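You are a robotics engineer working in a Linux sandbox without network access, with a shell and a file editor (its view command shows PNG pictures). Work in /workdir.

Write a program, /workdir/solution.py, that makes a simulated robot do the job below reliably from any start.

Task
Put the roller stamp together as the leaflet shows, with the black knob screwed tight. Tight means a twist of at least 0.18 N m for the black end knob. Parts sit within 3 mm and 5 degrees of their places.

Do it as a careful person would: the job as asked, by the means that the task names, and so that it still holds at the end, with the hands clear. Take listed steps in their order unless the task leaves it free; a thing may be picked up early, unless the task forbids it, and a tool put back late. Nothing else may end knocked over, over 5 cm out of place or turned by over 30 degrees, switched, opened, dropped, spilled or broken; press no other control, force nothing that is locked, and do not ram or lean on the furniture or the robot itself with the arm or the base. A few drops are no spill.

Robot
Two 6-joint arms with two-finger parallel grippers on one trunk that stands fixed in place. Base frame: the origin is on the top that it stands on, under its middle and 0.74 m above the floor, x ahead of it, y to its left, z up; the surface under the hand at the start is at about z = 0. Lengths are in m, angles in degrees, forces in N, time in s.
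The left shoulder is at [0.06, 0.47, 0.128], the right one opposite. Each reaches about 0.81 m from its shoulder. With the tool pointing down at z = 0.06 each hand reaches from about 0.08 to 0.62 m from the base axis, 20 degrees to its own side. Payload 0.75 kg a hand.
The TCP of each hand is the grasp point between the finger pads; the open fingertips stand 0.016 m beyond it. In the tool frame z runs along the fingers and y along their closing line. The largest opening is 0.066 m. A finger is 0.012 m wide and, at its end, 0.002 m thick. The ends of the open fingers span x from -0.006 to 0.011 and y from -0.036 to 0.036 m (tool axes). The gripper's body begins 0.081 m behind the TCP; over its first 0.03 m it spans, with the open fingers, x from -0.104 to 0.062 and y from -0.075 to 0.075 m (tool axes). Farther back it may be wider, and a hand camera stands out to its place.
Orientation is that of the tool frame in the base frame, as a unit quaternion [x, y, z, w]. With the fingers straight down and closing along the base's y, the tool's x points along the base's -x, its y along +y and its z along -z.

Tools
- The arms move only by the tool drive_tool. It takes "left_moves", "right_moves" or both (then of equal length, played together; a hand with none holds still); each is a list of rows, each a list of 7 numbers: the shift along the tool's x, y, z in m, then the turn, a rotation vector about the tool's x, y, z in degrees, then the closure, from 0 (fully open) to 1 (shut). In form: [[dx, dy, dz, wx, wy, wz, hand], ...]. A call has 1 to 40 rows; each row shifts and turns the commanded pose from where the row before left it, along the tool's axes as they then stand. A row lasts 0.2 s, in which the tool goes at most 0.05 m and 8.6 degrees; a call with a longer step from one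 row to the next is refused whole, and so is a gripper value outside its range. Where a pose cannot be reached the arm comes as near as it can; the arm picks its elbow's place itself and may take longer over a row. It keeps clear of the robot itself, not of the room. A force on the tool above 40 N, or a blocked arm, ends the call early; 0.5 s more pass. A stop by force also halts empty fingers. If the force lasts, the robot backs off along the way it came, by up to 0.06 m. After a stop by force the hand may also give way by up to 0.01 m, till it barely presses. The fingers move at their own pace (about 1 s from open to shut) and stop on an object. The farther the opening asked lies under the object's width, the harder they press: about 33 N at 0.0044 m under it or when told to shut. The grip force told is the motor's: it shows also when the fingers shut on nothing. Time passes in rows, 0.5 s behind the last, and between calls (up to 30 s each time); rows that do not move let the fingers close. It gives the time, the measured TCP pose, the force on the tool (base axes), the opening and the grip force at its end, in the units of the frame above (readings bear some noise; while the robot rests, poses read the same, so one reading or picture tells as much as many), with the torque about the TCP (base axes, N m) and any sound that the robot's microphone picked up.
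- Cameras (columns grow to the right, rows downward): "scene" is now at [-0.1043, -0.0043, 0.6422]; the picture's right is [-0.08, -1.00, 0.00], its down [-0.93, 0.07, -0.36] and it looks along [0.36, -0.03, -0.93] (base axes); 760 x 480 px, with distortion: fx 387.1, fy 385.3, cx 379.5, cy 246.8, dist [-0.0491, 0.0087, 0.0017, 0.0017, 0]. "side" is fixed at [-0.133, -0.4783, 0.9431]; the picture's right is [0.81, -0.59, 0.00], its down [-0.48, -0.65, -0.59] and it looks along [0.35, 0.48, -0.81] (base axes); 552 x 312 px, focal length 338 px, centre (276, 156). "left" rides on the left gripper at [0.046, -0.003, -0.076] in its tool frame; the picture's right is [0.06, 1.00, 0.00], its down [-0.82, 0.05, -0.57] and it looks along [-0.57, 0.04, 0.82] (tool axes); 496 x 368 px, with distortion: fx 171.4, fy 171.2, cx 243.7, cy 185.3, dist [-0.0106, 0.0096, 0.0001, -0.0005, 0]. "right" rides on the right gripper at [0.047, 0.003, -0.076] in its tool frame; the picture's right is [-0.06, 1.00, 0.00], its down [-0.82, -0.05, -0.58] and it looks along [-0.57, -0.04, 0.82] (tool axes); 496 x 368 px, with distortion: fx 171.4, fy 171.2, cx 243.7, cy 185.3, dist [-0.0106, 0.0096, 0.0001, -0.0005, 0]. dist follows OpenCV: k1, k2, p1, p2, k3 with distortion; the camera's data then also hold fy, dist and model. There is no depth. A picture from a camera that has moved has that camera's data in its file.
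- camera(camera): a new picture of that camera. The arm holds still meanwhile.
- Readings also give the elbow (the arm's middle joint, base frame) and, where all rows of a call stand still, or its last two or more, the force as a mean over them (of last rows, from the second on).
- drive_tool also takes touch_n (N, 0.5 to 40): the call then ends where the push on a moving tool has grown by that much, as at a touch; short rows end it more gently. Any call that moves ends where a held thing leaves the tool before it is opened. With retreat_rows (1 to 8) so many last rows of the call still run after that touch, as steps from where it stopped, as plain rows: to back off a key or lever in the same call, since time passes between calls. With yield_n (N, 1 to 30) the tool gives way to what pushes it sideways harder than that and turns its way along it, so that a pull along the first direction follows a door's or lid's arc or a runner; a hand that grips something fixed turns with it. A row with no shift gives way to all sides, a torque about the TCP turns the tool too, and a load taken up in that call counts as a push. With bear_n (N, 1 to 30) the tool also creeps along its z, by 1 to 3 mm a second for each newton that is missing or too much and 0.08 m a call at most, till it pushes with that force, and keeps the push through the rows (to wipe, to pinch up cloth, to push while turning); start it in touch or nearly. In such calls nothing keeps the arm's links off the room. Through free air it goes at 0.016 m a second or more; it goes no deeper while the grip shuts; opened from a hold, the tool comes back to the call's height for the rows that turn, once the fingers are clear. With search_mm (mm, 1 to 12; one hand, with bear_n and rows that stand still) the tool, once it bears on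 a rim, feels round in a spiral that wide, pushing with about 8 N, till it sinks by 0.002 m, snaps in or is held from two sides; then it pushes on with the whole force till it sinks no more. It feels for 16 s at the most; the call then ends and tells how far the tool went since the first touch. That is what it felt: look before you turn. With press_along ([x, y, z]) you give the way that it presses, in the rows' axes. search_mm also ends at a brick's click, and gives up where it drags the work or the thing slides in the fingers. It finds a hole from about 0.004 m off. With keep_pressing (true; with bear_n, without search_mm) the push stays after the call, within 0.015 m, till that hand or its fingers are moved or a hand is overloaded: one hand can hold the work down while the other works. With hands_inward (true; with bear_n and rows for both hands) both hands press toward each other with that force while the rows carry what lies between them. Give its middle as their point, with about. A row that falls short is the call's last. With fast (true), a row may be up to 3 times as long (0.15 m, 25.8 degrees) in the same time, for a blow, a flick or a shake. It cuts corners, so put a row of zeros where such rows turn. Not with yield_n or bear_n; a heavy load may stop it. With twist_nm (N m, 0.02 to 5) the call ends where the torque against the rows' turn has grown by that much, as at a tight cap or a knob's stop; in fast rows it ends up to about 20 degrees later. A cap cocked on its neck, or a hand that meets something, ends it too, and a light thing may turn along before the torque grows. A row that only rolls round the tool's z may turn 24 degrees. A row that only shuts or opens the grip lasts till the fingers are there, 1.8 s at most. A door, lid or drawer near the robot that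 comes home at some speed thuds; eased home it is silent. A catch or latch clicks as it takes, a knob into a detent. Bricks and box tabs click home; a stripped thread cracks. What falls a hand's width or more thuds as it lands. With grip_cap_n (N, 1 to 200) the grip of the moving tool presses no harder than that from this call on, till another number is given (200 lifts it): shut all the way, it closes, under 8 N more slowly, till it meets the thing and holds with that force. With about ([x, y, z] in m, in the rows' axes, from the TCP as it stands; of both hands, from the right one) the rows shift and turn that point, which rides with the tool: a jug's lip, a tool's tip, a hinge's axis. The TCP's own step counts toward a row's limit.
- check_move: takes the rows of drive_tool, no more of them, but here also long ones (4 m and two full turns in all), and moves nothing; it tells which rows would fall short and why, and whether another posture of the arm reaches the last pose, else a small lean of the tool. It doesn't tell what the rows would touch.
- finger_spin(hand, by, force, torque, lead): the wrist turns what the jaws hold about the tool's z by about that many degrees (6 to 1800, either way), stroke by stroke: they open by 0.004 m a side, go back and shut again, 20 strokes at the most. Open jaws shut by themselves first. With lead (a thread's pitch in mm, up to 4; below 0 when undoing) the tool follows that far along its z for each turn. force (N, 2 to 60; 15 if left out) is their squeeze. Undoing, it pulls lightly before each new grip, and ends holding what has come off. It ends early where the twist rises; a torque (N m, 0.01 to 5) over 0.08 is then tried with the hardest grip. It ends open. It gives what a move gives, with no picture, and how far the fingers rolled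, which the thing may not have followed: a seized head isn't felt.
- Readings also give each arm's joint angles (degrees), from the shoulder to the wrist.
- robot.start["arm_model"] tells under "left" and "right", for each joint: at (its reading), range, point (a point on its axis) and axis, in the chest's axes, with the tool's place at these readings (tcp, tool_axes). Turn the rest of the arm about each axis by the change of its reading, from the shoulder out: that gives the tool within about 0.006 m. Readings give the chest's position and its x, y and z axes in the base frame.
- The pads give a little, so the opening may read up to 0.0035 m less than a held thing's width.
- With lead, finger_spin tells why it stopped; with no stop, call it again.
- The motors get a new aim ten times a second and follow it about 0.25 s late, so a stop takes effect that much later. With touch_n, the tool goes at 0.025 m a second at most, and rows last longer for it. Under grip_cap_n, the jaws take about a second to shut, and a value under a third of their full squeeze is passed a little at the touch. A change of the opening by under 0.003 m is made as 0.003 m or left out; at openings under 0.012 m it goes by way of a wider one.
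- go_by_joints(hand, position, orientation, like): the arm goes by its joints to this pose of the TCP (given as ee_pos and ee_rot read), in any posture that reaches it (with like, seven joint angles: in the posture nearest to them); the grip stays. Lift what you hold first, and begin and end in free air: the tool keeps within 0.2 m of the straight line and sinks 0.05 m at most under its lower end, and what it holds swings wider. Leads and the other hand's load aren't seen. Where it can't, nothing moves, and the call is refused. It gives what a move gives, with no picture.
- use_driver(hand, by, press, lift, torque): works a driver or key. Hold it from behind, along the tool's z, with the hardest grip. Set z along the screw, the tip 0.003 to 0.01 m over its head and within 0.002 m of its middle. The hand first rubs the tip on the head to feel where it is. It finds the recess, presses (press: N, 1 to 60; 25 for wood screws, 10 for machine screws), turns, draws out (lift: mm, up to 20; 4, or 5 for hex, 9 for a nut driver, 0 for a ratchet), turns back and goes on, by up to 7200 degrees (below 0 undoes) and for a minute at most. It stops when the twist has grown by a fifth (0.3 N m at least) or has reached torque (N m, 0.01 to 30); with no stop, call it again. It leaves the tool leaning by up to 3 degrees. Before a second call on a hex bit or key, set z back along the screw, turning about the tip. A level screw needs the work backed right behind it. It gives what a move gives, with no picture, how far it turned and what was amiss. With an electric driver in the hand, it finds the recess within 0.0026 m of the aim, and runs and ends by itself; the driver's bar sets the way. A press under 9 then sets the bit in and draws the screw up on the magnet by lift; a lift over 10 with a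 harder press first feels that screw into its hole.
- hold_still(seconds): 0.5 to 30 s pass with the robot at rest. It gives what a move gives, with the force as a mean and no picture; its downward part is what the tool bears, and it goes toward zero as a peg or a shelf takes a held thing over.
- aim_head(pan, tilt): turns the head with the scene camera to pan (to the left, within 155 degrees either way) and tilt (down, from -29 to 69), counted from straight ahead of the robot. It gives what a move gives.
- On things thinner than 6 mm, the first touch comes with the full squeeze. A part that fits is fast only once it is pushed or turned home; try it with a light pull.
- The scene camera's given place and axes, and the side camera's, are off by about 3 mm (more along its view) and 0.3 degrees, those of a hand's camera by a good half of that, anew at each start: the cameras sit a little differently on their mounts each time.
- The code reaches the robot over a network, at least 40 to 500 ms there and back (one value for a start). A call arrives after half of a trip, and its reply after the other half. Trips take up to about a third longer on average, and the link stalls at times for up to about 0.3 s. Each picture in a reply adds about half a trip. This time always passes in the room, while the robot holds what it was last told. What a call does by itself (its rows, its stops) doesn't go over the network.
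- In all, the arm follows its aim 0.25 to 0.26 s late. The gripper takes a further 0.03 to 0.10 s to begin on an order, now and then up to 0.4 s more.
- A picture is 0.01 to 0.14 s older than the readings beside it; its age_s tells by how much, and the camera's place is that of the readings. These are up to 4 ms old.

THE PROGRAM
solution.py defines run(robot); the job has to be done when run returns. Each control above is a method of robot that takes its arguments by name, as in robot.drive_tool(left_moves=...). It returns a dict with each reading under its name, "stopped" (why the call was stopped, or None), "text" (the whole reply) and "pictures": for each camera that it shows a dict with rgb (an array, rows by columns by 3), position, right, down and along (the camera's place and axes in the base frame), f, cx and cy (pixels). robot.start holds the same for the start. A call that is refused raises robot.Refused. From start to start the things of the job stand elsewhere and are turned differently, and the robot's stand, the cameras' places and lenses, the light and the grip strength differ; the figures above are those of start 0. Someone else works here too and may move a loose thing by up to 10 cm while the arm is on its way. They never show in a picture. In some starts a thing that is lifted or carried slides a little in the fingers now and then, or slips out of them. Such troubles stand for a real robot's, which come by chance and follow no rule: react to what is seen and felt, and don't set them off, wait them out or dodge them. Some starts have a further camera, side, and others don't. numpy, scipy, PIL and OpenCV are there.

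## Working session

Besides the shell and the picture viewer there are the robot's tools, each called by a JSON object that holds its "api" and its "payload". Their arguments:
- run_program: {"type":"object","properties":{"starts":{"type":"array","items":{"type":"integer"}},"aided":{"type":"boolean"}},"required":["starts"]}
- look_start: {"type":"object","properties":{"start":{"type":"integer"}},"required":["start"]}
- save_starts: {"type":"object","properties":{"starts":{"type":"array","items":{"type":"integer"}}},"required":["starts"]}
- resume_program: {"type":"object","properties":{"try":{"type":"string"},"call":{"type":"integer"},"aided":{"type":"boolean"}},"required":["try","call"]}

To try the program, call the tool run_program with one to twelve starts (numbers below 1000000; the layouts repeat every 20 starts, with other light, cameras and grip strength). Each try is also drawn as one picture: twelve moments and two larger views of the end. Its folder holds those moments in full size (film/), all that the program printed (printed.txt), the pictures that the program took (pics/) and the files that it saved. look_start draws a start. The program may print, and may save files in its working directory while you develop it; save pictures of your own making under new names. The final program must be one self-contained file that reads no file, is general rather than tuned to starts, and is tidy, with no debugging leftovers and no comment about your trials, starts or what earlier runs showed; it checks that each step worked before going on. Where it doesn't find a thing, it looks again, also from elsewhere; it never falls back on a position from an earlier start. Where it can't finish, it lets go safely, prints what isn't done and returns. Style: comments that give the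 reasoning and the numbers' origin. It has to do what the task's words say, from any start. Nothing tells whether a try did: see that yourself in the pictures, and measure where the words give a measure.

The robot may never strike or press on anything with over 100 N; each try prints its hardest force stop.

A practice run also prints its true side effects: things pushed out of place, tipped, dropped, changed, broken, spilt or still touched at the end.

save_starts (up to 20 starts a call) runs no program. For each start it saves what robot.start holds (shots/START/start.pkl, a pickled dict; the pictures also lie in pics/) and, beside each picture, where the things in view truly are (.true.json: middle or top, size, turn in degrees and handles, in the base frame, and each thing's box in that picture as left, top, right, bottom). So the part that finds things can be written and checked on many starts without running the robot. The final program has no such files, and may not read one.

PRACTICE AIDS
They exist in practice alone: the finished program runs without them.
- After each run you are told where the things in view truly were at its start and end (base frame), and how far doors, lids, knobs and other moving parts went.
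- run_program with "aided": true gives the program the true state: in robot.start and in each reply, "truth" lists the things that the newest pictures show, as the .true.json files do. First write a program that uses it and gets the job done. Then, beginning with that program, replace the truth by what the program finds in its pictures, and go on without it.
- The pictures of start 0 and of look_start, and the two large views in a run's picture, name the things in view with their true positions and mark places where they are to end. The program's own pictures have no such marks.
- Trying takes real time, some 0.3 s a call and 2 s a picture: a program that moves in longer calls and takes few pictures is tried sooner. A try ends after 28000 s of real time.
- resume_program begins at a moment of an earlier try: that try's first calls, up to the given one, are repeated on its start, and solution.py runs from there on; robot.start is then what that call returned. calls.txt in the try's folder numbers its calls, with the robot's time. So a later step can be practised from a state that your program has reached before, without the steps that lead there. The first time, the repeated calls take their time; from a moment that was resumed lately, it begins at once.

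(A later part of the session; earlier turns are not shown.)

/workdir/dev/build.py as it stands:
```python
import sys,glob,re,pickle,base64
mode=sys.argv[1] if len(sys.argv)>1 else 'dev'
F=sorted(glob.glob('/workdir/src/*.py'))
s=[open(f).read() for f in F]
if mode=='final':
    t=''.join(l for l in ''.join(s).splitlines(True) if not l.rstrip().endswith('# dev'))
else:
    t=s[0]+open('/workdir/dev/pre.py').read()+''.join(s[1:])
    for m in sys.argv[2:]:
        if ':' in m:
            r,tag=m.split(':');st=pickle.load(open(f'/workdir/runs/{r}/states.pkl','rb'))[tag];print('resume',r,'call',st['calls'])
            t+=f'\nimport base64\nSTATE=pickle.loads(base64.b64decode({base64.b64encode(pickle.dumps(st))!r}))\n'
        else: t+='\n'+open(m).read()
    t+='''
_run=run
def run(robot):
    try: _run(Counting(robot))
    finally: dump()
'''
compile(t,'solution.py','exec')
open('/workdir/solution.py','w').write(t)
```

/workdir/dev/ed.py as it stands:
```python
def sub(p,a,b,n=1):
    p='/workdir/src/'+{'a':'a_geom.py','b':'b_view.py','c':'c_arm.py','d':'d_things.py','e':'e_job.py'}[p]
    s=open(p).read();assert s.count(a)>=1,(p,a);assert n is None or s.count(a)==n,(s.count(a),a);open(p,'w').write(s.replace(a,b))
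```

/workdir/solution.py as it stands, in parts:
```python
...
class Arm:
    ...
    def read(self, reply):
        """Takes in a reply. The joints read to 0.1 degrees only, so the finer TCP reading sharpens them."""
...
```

```bash
cd /workdir && awk 'length>125 {print FILENAME": "FNR": "$0}' src/*.py; wc -l src/*.py solution.py; grep -n "def place_for_body" -A75 src/e_job.py
```

```text
src/c_arm.py: 172:         LOG.append(dict(side=self.side, first=first, last=stations[-1], q=self.joints, cmd=self.command, centre=bias.copy(), play=play, lead=lead * play, free=free, err=gap(goal, self.pose), n=len(rows), F=self.reply[self.side + "_ft_force"], M=self.reply[self.side + "_torque"], t=self.reply["time"]))  # dev
src/d_things.py: 218:     say("   find body", round(float(best), 2), None if found is None else (found[:2, 3] / MM, heading(found[:3, 0]) / DEG))  # dev
src/e_job.py: 381:         say("   grip: cost %.2f" % costs[best], "tilt %.0f" % (tilt_of(tools[best % len(tools)]) / DEG), "open", openings[best // len(tools)], "in hand %.0f" % (angle_between(options[best % len(tools)][0][:3, 2], -Z) / DEG))  # dev
src/e_job.py: 496:         """The roomiest place between the boards for the body, with that share of its turn still to do. None if there is none.
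src/e_job.py: 649:         return np.r_[(held[:3, 3] - arm.load.seat[:3, 3] * [1, 1, 0]) / MM - Z * arm.load.half_height / MM, held[:2, 2] / DEG].round(1)  # dev
src/e_job.py: 813:         say("   stroke", round((arm.joints[5] - start) / DEG), stopped, arm.reply[arm.side + "_torque"], arm.reply[arm.side + "_ft_force"], arm.pose[:3, 3] / MM, "x %.1f" % (held[0] / MM))  # dev
src/e_job.py: 843:         say("   tight: friction %.2f" % friction, np.round(twists, 2), arm.reply[self.other(arm).side + "_torque"], arm.width)  # dev
    87 src/a_geom.py
   273 src/b_view.py
   279 src/c_arm.py
   283 src/d_things.py
  1004 src/e_job.py
  1889 solution.py
  3815 total
495:    def place_for_body(self, left_over, away_from):
496-        """The roomiest place between the boards for the body, with that share of its turn still to do. None if there is none.
497-
498-        Both hands have to reach the axle from above, which they do only near the middle, and the left one
499-        the block from behind. With the body's heading above -90 degrees, its wrist would be straight for that.
500-        """
501-        slack, yaw = 0.0 if away_from is None else 0.06, -100 * DEG
502-        swing = upright(self.body.waist, left_over * wrapped(heading(self.body.pose[:3, 0]) - yaw)) @ shift(-self.body.waist)
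503-        axles = np.array([(x, y, 0) for x in np.arange(0.19 - slack / 3, 0.211 + slack, 0.02)
504-                          for y in np.arange(-0.06 - slack, 0.021 + slack, 0.01)])
505-        places = [upright(axle, yaw) @ swing for axle in axles]
506-        points = spread_out(places, np.vstack([BLOCK.corners, STACK.corners])[::4])
507-        beside = [each for each in self.obstacles(self.left, [self.body]) if each[0] is not TABLE]
508-        costs = crowding(clearances(points, beside), 12 * MM) + 10 * norm(axles - [0.205, -0.025, 0], axis=1)
509-        if away_from is not None:
510-            costs += 5 * crowding(clearances(points, [(away_from.solids[0], away_from.pose)]), 25 * MM)
511-        return None if np.isinf(costs.min()) else places[np.argmin(costs)]
512-
513-    def plans_for_body(self, away_from):
514-        """Arms and places for moving the body: with all of its turn if a grip suits both ends, else with half or none."""
515-        nearer = self.arm_for(self.body)
516-        self.park(nearer)
517-        for left_over in (0, 0.5, 1):
518-            place = self.place_for_body(left_over, away_from)
519-            if place is None and not left_over:
520-                return
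521-            for arm in () if place is None else (nearer, self.other(nearer)):
522-                with contextlib.suppress(Blocked):
523-                    self.plan_grip(arm, self.body, place)
524-                    yield arm, place, left_over
525-
526-    def bring_body(self, away_from=None):
527-        """Stands the body in the clear between the boards, with its block to the left; or just well away from a part."""
528-        # After every two mishaps the next plan gets its turn.
529-        plans = list(itertools.islice(self.plans_for_body(away_from), self.setbacks // 2 % 3 + 1))
530-        if not plans:
531-            return self.clear_way(self.body)
532-        arm, place, left_over = plans[-1]
533-        say("   body plan", arm.side, left_over, len(plans))  # dev
534-        self.pick(arm, self.body, [self.locate_body(arm)], place)
535-        self.set_down(arm, place)
536-        self.workplace = place if away_from is None and not left_over else None
537-        self.locate_body(arm)
538-
539-    # ------------------------------------------------------------ putting parts on
540-
541-    def measure_body(self, view, spread, swing):
542-        """Refits the body, expected within that spread and swing of yaw, standing flat. Tells whether it showed."""
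543-        view = copy.deepcopy(view)
544-        for part in self.fitted:
545-            for solid in part.solids:
546-                view.paint(view.covered, apply(self.body.pose @ part.seat, solid.corners), 1)
547-        flat = upright(self.body.pose[:3, 3] * [1, 1, 0], heading(self.body.pose[:3, 0]))
548-        # A wide search can catch on a parallel edge, so it starts from several places.
549-        wide = spread > 3 * MM
550-        fit = max((Fit([view], self.body, flat, [spread, spread, MM, 0.2 * DEG, 0.2 * DEG, swing],
551-                       (12, 8, 5, 3, 2, 1.5) if wide else (5, 3, 2, 1.5), flat @ shift(way * spread))
552-                   for way in ([0 * X, X, -X, Y, -Y] if wide else [0 * X])), key=lambda fit: fit.score)
553-        show("body", view, self.body, fit, self.body.pose, mmdeg(fit.spread))  # dev
554-        if fit.score > SURE:
555-            self.body.pose = fit.pose
556-        return fit.score > SURE
557-
558-    def shows_body(self, view):
559-        """Measures the body, which may be a centimetre from where it was thought to be."""
560-        return self.measure_body(view, 8 * MM, 4 * DEG) and self.measure_body(view, 3 * MM, 2 * DEG)
561-
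562-    def locate_body(self, arm):
563-        """Measures the body in a picture from across it, where the fingers hide least. Returns that."""
564-        for attempt in range(3):
565-            if attempt:
566-                any(self.update(view) for view in self.overviews())
567-            sides = heading(self.body.pose[:3, 1]) + np.add.outer([0, 180], [0, 15, -15, 30, -30]).ravel() * DEG
568-            view = self.look_at(arm, apply(self.body.pose, [-0.055, 0, BLOCK.top]), 0.15, sides=sides)
569-            if self.shows_body(view):
570-                return view
```

```bash
cd /workdir && cat > tmp/e45.py <<'EOF'
exec(open('/workdir/dev/ed.py').read())
sub('e', '''"""The roomiest place between the boards for the body, with that share of its turn still to do. None if there is none.
''', '''"""The roomiest place between the boards for the body, with that share of its turn still to do; or None.
''')
EOF
python tmp/e45.py && python dev/build.py final && python tmp/unused.py; awk 'length>125' solution.py; sed -n 1,420p solution.py
```

```text
unused def run
undefined []
"""Puts the roller stamp together: teal wheel, spacer, yellow wheel, spacer, pink wheel, side plate, black knob.

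The parts have about half a millimetre of play on their shafts, while the arms' readings are off by several.
So the head's camera only finds things roughly. Each arm is first calibrated against the two boards with its own
camera, which then measures the part, the grip and the body by fitting their outlines; the last bit is felt for.
The body is stood where both hands reach it, and the left hand holds it while the right one screws the knob down.
"""
import contextlib
import copy
import itertools

import cv2
import numpy as np
from scipy import ndimage
from scipy.optimize import least_squares
from scipy.spatial.transform import Rotation

MM = 0.001
DEG = np.pi / 180
X, Y, Z = np.eye(3)
inv = np.linalg.inv
norm = np.linalg.norm


# ---------------------------------------------------------------- geometry

def unit(v):
    return v / np.maximum(norm(v, axis=-1, keepdims=True), 1e-12)


def pose(rotation=np.eye(3), place=(0, 0, 0)):
    matrix = np.eye(4)
    matrix[:3, :3], matrix[:3, 3] = rotation, place
    return matrix


def shift(vector):
    return pose(place=vector)


def turn(vector):
    """Rotation matrix of a rotation vector."""
    return cv2.Rodrigues(np.asarray(vector, float))[0]


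def turn_vector(rotation):
    return Rotation.from_matrix(rotation).as_rotvec()


def turn_onto(a, b):
    """The smallest rotation that takes direction a to direction b."""
    return turn(unit(np.cross(a, b)) * angle_between(a, b))


def angle_between(a, b):
    return np.arctan2(norm(np.cross(a, b)), np.dot(a, b))


def heading(direction):
    return np.arctan2(direction[1], direction[0])


def wrapped(angle):
    return (angle + np.pi) % (2 * np.pi) - np.pi


def apply(matrix, points):
    return np.asarray(points) @ matrix[:3, :3].T + matrix[:3, 3]


def moved(matrix, step):
    """The pose shifted by step[:3] and turned about its own origin by step[3:], both in base axes."""
    return pose(turn(step[3:6]) @ matrix[:3, :3], matrix[:3, 3] + step[:3])


def gap(start, end):
    """The step that moved() needs to get from one pose to another."""
    return np.r_[end[:3, 3] - start[:3, 3], turn_vector(end[:3, :3] @ start[:3, :3].T)]


def upright(place, yaw=0.0):
    return pose(turn(Z * yaw), place)


def pointing_down(camera_side, lean=0.0):
    """Tool axes with the fingers down and the camera toward a heading; lean swings the tips to the camera's side."""
    return turn(Z * camera_side) @ np.diag([1.0, -1.0, -1.0]) @ turn(Y * lean)


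# ---------------------------------------------------------------- pictures

def tint(red, green, blue, spread, palest=0.55):
    """A test for a material by its share of each colour, which shadows leave alone and gloss only pales."""
    hue = np.array([red, green, blue], np.float32) - 1 / 3

    def likeness(rgb):
        off = (rgb + 0.01) / (rgb.sum(-1, keepdims=True) + 0.03) - 1 / 3
        depth = np.clip(off @ hue / max(hue @ hue, 1e-9), palest, 1.4)
        return np.exp(-0.5 * ((off - depth[..., None] * hue) ** 2).sum(-1) / spread ** 2)
    return likeness


def ramp(value, zero, one):
    return np.clip((value - zero) / (one - zero), 0, 1)


# Colours as measured with the table set to (1, 1, 1).
TEAL = tint(0.15, 0.41, 0.44, 0.035, 0.65)
YELLOW = tint(0.47, 0.39, 0.14, 0.025, 0.75)
PINK = tint(0.43, 0.24, 0.33, 0.022, 0.65)
RED = tint(0.57, 0.24, 0.19, 0.025, 0.45)
FELT = tint(0.297, 0.359, 0.344, 0.014, 0.9)
WOOD = tint(0.39, 0.345, 0.265, 0.015, 0.7)
GREY = tint(1 / 3, 1 / 3, 1 / 3, 0.025)


def WHITE(rgb):
    return GREY(rgb) * ramp(rgb.min(-1), 0.15, 0.5)


def BLACK(rgb):
    return ramp(rgb.max(-1), 0.48, 0.28)


def GLOSSY_BLACK(rgb):
    """Gloss makes the knob as bright as the felt, but never as green."""
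    red, green = rgb[..., 0], rgb[..., 1]
    return ramp(rgb.max(-1), 0.65, 0.4) * ramp((green - red) / (green + red + 0.15), 0.08, 0.04)


def balanced(rgb):
    """The picture with the table, which makes up its palest fifth, as (1, 1, 1).

    Bright or coloured light can saturate a channel there. So the cast is taken from unsaturated pixels, the level
    from the weakest channel, and a saturated channel is raised to the pixel's brightest one.
    """
    def palest(sample):
        return np.median(sample[sample.min(1) >= np.percentile(sample.min(1), 80)], axis=0)

    sample, saturated = rgb[::4, ::4].reshape(-1, 3), 250
    cast = palest(sample[sample.max(1) < saturated])
    relative = (rgb / cast * cast.min() / palest(sample)[np.argmin(cast)]).astype(np.float32)
    return np.where(rgb < saturated, relative, relative.max(-1, keepdims=True))


class View:
    """A picture in the table's white, with the camera's lens and pose."""

    def __init__(self, picture):
        self.rgb = balanced(picture["rgb"])
        axes = np.array([picture["right"], picture["down"], picture["along"]]).T
        self.pose = pose(Rotation.from_matrix(axes).as_matrix(), picture["position"])
        self.lens = np.array([[picture["f"], 0, picture["cx"]],
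                              [0, picture.get("fy", picture["f"]), picture["cy"]], [0, 0, 1.0]])
        self.bend = np.array(picture.get("dist", np.zeros(5)), float)
        self.covered = np.zeros(self.rgb.shape[:2], np.uint8)

    @property
    def eye(self):
        return self.pose[:3, 3]

    def pixels(self, points):
        """Where points of the base frame show; those far outside the field of view land off the picture."""
        local = (np.asarray(points) - self.eye) @ self.pose[:3, :3]
        depth = np.maximum(local[..., 2], 1e-4)
        x, y = np.clip(local[..., 0] / depth, -2.5, 2.5), np.clip(local[..., 1] / depth, -2.5, 2.5)
        k1, k2, p1, p2, k3 = self.bend
        r2 = np.minimum(x * x + y * y, 3.5)
        scale = 1 + r2 * (k1 + r2 * (k2 + r2 * k3))
        bent = np.stack([x * scale + 2 * p1 * x * y + p2 * (r2 + 2 * x * x),
                         y * scale + 2 * p2 * x * y + p1 * (r2 + 2 * y * y)], -1)
        return bent * np.diag(self.lens)[:2] + self.lens[:2, 2]

    def colours(self, pixels):
        """Colours at a 2-D array of pixel places."""
        return cv2.remap(self.rgb, pixels.astype(np.float32), None, cv2.INTER_LINEAR, borderMode=cv2.BORDER_REPLICATE)

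    def shows(self, pixels):
        """Which pixel places lie in the picture and not behind something known."""
        height, width = self.covered.shape
        column, row = np.round(pixels[..., 0]).astype(int), np.round(pixels[..., 1]).astype(int)
        inside = (column > 2) & (column < width - 3) & (row > 2) & (row < height - 3)
        return inside & (self.covered[np.clip(row, 0, height - 1), np.clip(column, 0, width - 1)] == 0)

    def paint(self, mask, points, margin=0):
        """Marks the convex hull of the points in a mask of the picture's size."""
        hull = cv2.convexHull(np.round(self.pixels(points) * 16).astype(np.int32))
        cv2.fillConvexPoly(mask, hull, 1, shift=4)
        if margin:
            cv2.polylines(mask, [hull], True, 1, 2 * margin, shift=4)
        return mask


# ---------------------------------------------------------------- outlines and their fit

def beyond(a, b):
    """Signed distance from the quadrant in which a and b are both negative."""
    return np.hypot(np.maximum(a, 0), np.maximum(b, 0)) + np.minimum(np.maximum(a, b), 0)


class Prism:
    """An upright solid over a rectangle with rounded corners; a circle is the limiting case. Sizes in mm."""

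    def __init__(self, back, front, half_width, radii, bottom, top, bevel=0.0, pitch=1.5):
        corners = [(front - radii[1], 1, radii[1]), (back + radii[0], 1, radii[0]),
                   (back + radii[0], -1, radii[0]), (front - radii[1], -1, radii[1])]
        angles = np.linspace(0, 90 * DEG, 25) + np.arange(4)[:, None] * 90 * DEG
        path = np.concatenate([x + 1j * side * (half_width - radius) + (radius - bevel) * np.exp(1j * arc)
                               for (x, side, radius), arc in zip(corners, angles)])
        path, angles = np.r_[path, path[0]], np.r_[angles.ravel(), 360 * DEG]
        length = np.r_[0, np.cumsum(np.abs(np.diff(path)))]
        marks = np.linspace(0, length[-1], max(20, int(length[-1] / pitch)), endpoint=False)
        path, angles = np.interp(marks, length, path), np.interp(marks, length, angles)
        self.rim = np.c_[path.real, path.imag, 0 * marks] * MM
        self.outward = np.c_[np.cos(angles), np.sin(angles), 0 * marks]
        self.bottom, self.top, self.bevel = (bottom + bevel) * MM, (top - bevel) * MM, bevel * MM
        self.corners = np.vstack([self.rim + self.outward * self.bevel + Z * z * MM for z in (bottom, top)])
        self.middle = np.array([back + front, 0, bottom + top]) * MM / 2
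        self.half, self.radii = np.array([front - back, 2 * half_width, top - bottom]) * MM / 2, np.array(radii) * MM

    def distance(self, points):
        """How far the points are from the solid; below zero inside it."""
        points = points - self.middle
        radius = np.where(points[..., 0] < 0, *self.radii)
        x, y, above = np.moveaxis(np.abs(points) - self.half, -1, 0)
        beside = beyond(x + radius, y + radius) - radius
        return beyond(beside, above)

    def edges(self, eye, kinds):
        """Points on the edges seen from the eye, and for each the direction out of the solid, across the sight line.

        Kinds: 'far' and 'near' halves of the top's rim, the 'foot', and the two 'flanks' of the silhouette.
        """
        facing = ((eye - self.rim) * self.outward).sum(1) > 0
        along = np.cross(Z, self.outward)
        above, below = eye[2] > self.top, eye[2] < self.bottom
        top, foot = self.rim + Z * self.top, self.rim + Z * self.bottom
        flanks = np.flatnonzero(facing != np.roll(facing, 1))
        heights = np.arange(self.bottom + MM, self.top - 0.5 * MM, 1.5 * MM)
        lines = {"far": (top[facing != above], along[facing != above] * (1 if above else -1)),
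                 "near": (top[facing & above], along[facing & above]),
                 "foot": (foot[facing != below], along[facing != below] * (-1 if below else 1)),
                 "flanks": ((self.rim[flanks, None] + Z * heights[:, None]).reshape(-1, 3),
                            np.repeat(np.where(facing[flanks], -1, 1), len(heights))[:, None] * Z)}
        points, tangents = (np.vstack([lines[kind][i] for kind in kinds]) for i in (0, 1))
        across = unit(np.cross(tangents, eye - points))
        return points + across * self.bevel, across

    def blocks(self, eye, points):
        """Which sight lines from the eye through the points meet the solid."""
        rays = points - eye
        normals = np.vstack([self.outward, Z, -Z])
        room = np.r_[((self.rim - eye) * self.outward).sum(1), self.top - eye[2], eye[2] - self.bottom] + self.bevel
        speed = rays @ normals.T
        with np.errstate(divide="ignore", invalid="ignore"):
            at = room / speed
        return np.where(speed < 0, at, 0).max(1) < np.where(speed > 0, at, np.inf).min(1)


def cylinder(radius, bottom, top, x=0.0):
    return Prism(x - radius, x + radius, radius, (radius, radius), bottom, top)


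TOP = ("far", "near")
SILHOUETTE = ("far", "foot", "flanks")


def joined(*pieces):
    return tuple(np.vstack(column) for column in zip(*pieces))


def hollow(piece):
    """An outline with its material on the other side: a hole, or a pin in front of the material."""
    return piece[0], -piece[1]


def clear_of(piece, eye, *solids):
    keep = ~np.any([solid.blocks(eye, piece[0] + piece[1] * 0.5 * MM) for solid in solids], axis=0)
    return piece[0][keep], piece[1][keep]


def match_edges(view, shape, placed, reach, slide=(0.0, 0.0)):
    """Seeks the picture's edge across each visible point of an outline, up to reach pixels away.

    An edge is a peak of the colour gradient that has the shape's material just inside it.
    Returns the points (base frame), their outward directions scaled to pixels per metre, the search
    directions in the picture, the offsets found (pixels) and the edges' strengths (0 to 1).
    """
    points, across = shape.outline(apply(inv(placed), view.eye))
    points, across = apply(placed, points), across @ placed[:3, :3].T
    pixels = view.pixels(points)
    stretch = (view.pixels(points + across * 1e-5) - pixels) / 1e-5
    pixels += slide
    seen = view.shows(pixels) | shape.in_hand
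    points, across, pixels, stretch = points[seen], across[seen], pixels[seen], stretch[seen]
    way = unit(stretch)
    if not seen.any():
        return points, across, way, np.zeros(0), np.zeros(0)
    steps = np.arange(-reach - 3, reach + 3.01, 0.25)
    colours = view.colours(pixels[:, None] + steps[:, None] * way[:, None])
    slope = 4 * norm(ndimage.gaussian_filter1d(colours, 2.5, axis=1, order=1, mode="nearest"), axis=2)
    before, here, after = slope[:, 11:-13], slope[:, 12:-12], slope[:, 13:-11]
    inside = np.roll(colours, 4 * shape.inset, axis=1)[:, 12:-12]
    strength = here / (here + shape.contrast) * shape.material(inside) * ((here >= before) & (here > after))
    best = np.arange(len(points)), np.argmax(strength * np.exp(-0.5 * (steps[12:-12] / reach) ** 2), axis=1)
    summit = 0.5 * (before - after)[best] / np.minimum((before - 2 * here + after)[best], -1e-6)
    offsets = steps[12:-12][best[1]] + 0.25 * np.clip(summit, -0.5, 0.5)
    return points, across * norm(stretch, axis=1)[:, None], way, offsets, strength[best]


class Fit:
    """The pose at which a shape's outline lies on the edges in one or more views.

    prior is the expected pose and spread its uncertainty (x, y, z, and turns about them). The last view
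    is the reference; each earlier one may slide by about a pixel, the error left in its camera's pose.
    """

    def __init__(self, views, shape, prior, spread, reaches=(8, 5, 3, 2, 1.5), start=None):
        self.pose = prior if start is None else start
        extras = np.zeros((len(views), 3))
        # Per view: the slide, and a blur's outward push on all edges (pixels).
        stiffness = np.tile([1 / 1.0, 1 / 1.0, 1 / 0.2], (len(views), 1))
        stiffness[-1, :2] = 1e3
        stiffness = np.r_[1 / np.asarray(spread), stiffness.ravel()]
        for reach in reaches:
            self.matches = [match_edges(view, shape, self.pose, reach, extra[:2]) for view, extra in zip(views, extras)]
            rows = []
            for i, (points, across, way, offsets, strength) in enumerate(self.matches):
                own = np.zeros((len(points), len(views), 3))
                own[:, i] = np.c_[way, np.ones(len(points))]
                rows.append(np.c_[across, np.cross(points - self.pose[:3, 3], across),
                                  own.reshape(len(points), extras.size), offsets - extras[i, 2], strength])
            rows = np.vstack(rows)
            slopes, offsets, strength = rows[:, :-2], rows[:, -2], rows[:, -1]
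            state = np.r_[gap(prior, self.pose), extras.ravel()]
            step = np.zeros(len(state))
            for scale in reach * np.array([0.7, 0.5, 0.35, 0.25, 0.25]):
                # Neighbouring points err together, so each counts as good to twice the scale only.
                weights = strength / (1 + ((offsets - slopes @ step) / scale) ** 2) ** 2 / (2 * scale) ** 2
                normal = slopes.T @ (slopes * weights[:, None]) + np.diag(stiffness ** 2)
                step = np.linalg.solve(normal, slopes.T @ (weights * offsets) - stiffness ** 2 * state)
            self.pose = moved(self.pose, step)
            extras += step[6:].reshape(-1, 3)
        self.count = len(offsets)
        self.score = np.sum(strength * np.exp(-0.5 * ((offsets - slopes @ step) / 0.5) ** 2)) / max(self.count, 30)


class Shape:
    """What a thing looks like: its outline as seen from an eye in its own frame, and its material.

    An edge counts half if its colour changes by the contrast per pixel. The knob shows faintly on the dark felt.
    The material is sampled inset pixels inside the edge: a soft lens smears the wood's colour far into the pale-toned felt.
    """

    def __init__(self, outline, material, in_hand=False):
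        self.outline, self.material, self.in_hand = outline, material, in_hand
        self.contrast = 0.03 if material is GLOSSY_BLACK else 0.08
        self.inset = 3 if material is FELT else 2


# ---------------------------------------------------------------- the arm

OPEN = 66 * MM                  # the largest opening
TIP = 16.3 * MM                 # the fingertips' ends along the tool's z
PAD = 3 * MM                    # the middle of a fingertip along the tool's x


def finger_lines(width, side):
    """Three straight edges of a finger that its camera sees, as pairs of ends in the tool frame."""
    ends = np.array([[[-20.0, 5.1, -35.0], [-2.7, 0.3, 13.0]],
                     [[0.0, 0.0, 16.3], [5.5, 0.0, 16.3]],
                     [[8.3, 5.5, 13.0], [13.7, 15.2, -12.0]]]) * MM
    return (ends + Y * width / 2) * [1, side, 1]


def fingers_shape(width):
    def outline(eye):
        pieces = []
        for side in (1, -1):
            for (start, end), count in zip(finger_lines(width, side), (25, 10, 20)):
                points = np.linspace(start, end, count)
                pieces.append((points, unit(np.cross((start - end) * side, eye - points))))
        return joined(*pieces)
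    return Shape(outline, BLACK)


def hand_points(width):
    """Points all over the hand in the tool frame: the tapered fingers, then rail, bracket, camera and wrist."""
    points = [(x, side * (y + width / MM / 2), TIP / MM - depth)
              for depth in (0, 4, 9, 15, 22, 30, 40, 52, 66) for side in (1, -1)
              for x in np.linspace(-2 - 0.37 * depth, 8 + 0.25 * depth, 3) for y in (0.1 * depth, 3 + 0.42 * depth)]
    points += [(x, side * y, z) for side in (1, -1)
               for x, y, z in ((22, 75, -81), (-22, 75, -81), (22, 75, -111), (-22, 75, -111), (0, 0, -81), (22, 35, -81),
                               (-22, 35, -81), (-104, 38, -83), (-104, 0, -83), (-120, 38, -125), (-120, 0, -125),
                               (-65, 38, -105), (62, 12, -80), (48, 12, -72), (40, 40, -200), (-40, 40, -200))]
    return np.array(points) * MM


class Arm:
    """One arm. Poses here are true ones: the motors' readings corrected by what the hand's camera has shown."""

    JOINTS = [0, 1, 3, 4, 5, 6]         # the third of the seven readings is a dummy

    def __init__(self, robot, side):
        self.robot, self.side = robot, side
        start = robot.start
        model = start["arm_model"][side]
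        chest = pose(np.array(start["chest axes"]).T, start["chest position"])
        self.zero = np.array(model["at"])[self.JOINTS] * DEG
        self.limits = np.array(model["range"])[self.JOINTS].T * DEG
        self.limits[0, [2, 4]] = 18 * DEG, 6 * DEG      # drive_tool can't work with the elbow or the wrist straight
        self.points = apply(chest, np.array(model["point"])[self.JOINTS])
        self.axes = unit(np.array(model["axis"])[self.JOINTS] @ chest[:3, :3].T)
        self.rest = chest @ pose(Rotation.from_matrix(np.array(model["tool_axes"]).T).as_matrix(), model["tcp"])
        self.base = self.points[0] * [1, 1, 0]
        self.offset, self.sag, self.origin = np.zeros(6), np.zeros(6), np.eye(4)
        # A joint comes to rest off its command by a bias that depends on the posture, plus the play that
        # friction leaves against its last direction. A Kalman filter per joint keeps track of the two.
        self.trail = np.c_[np.zeros(6), [0.27, 0.45, 0.38, 0.12, 0.07, 0.26]] * DEG
        self.doubt = np.tile(np.diag([0.5, 0.12]) * DEG, (6, 1, 1)) ** 2
```

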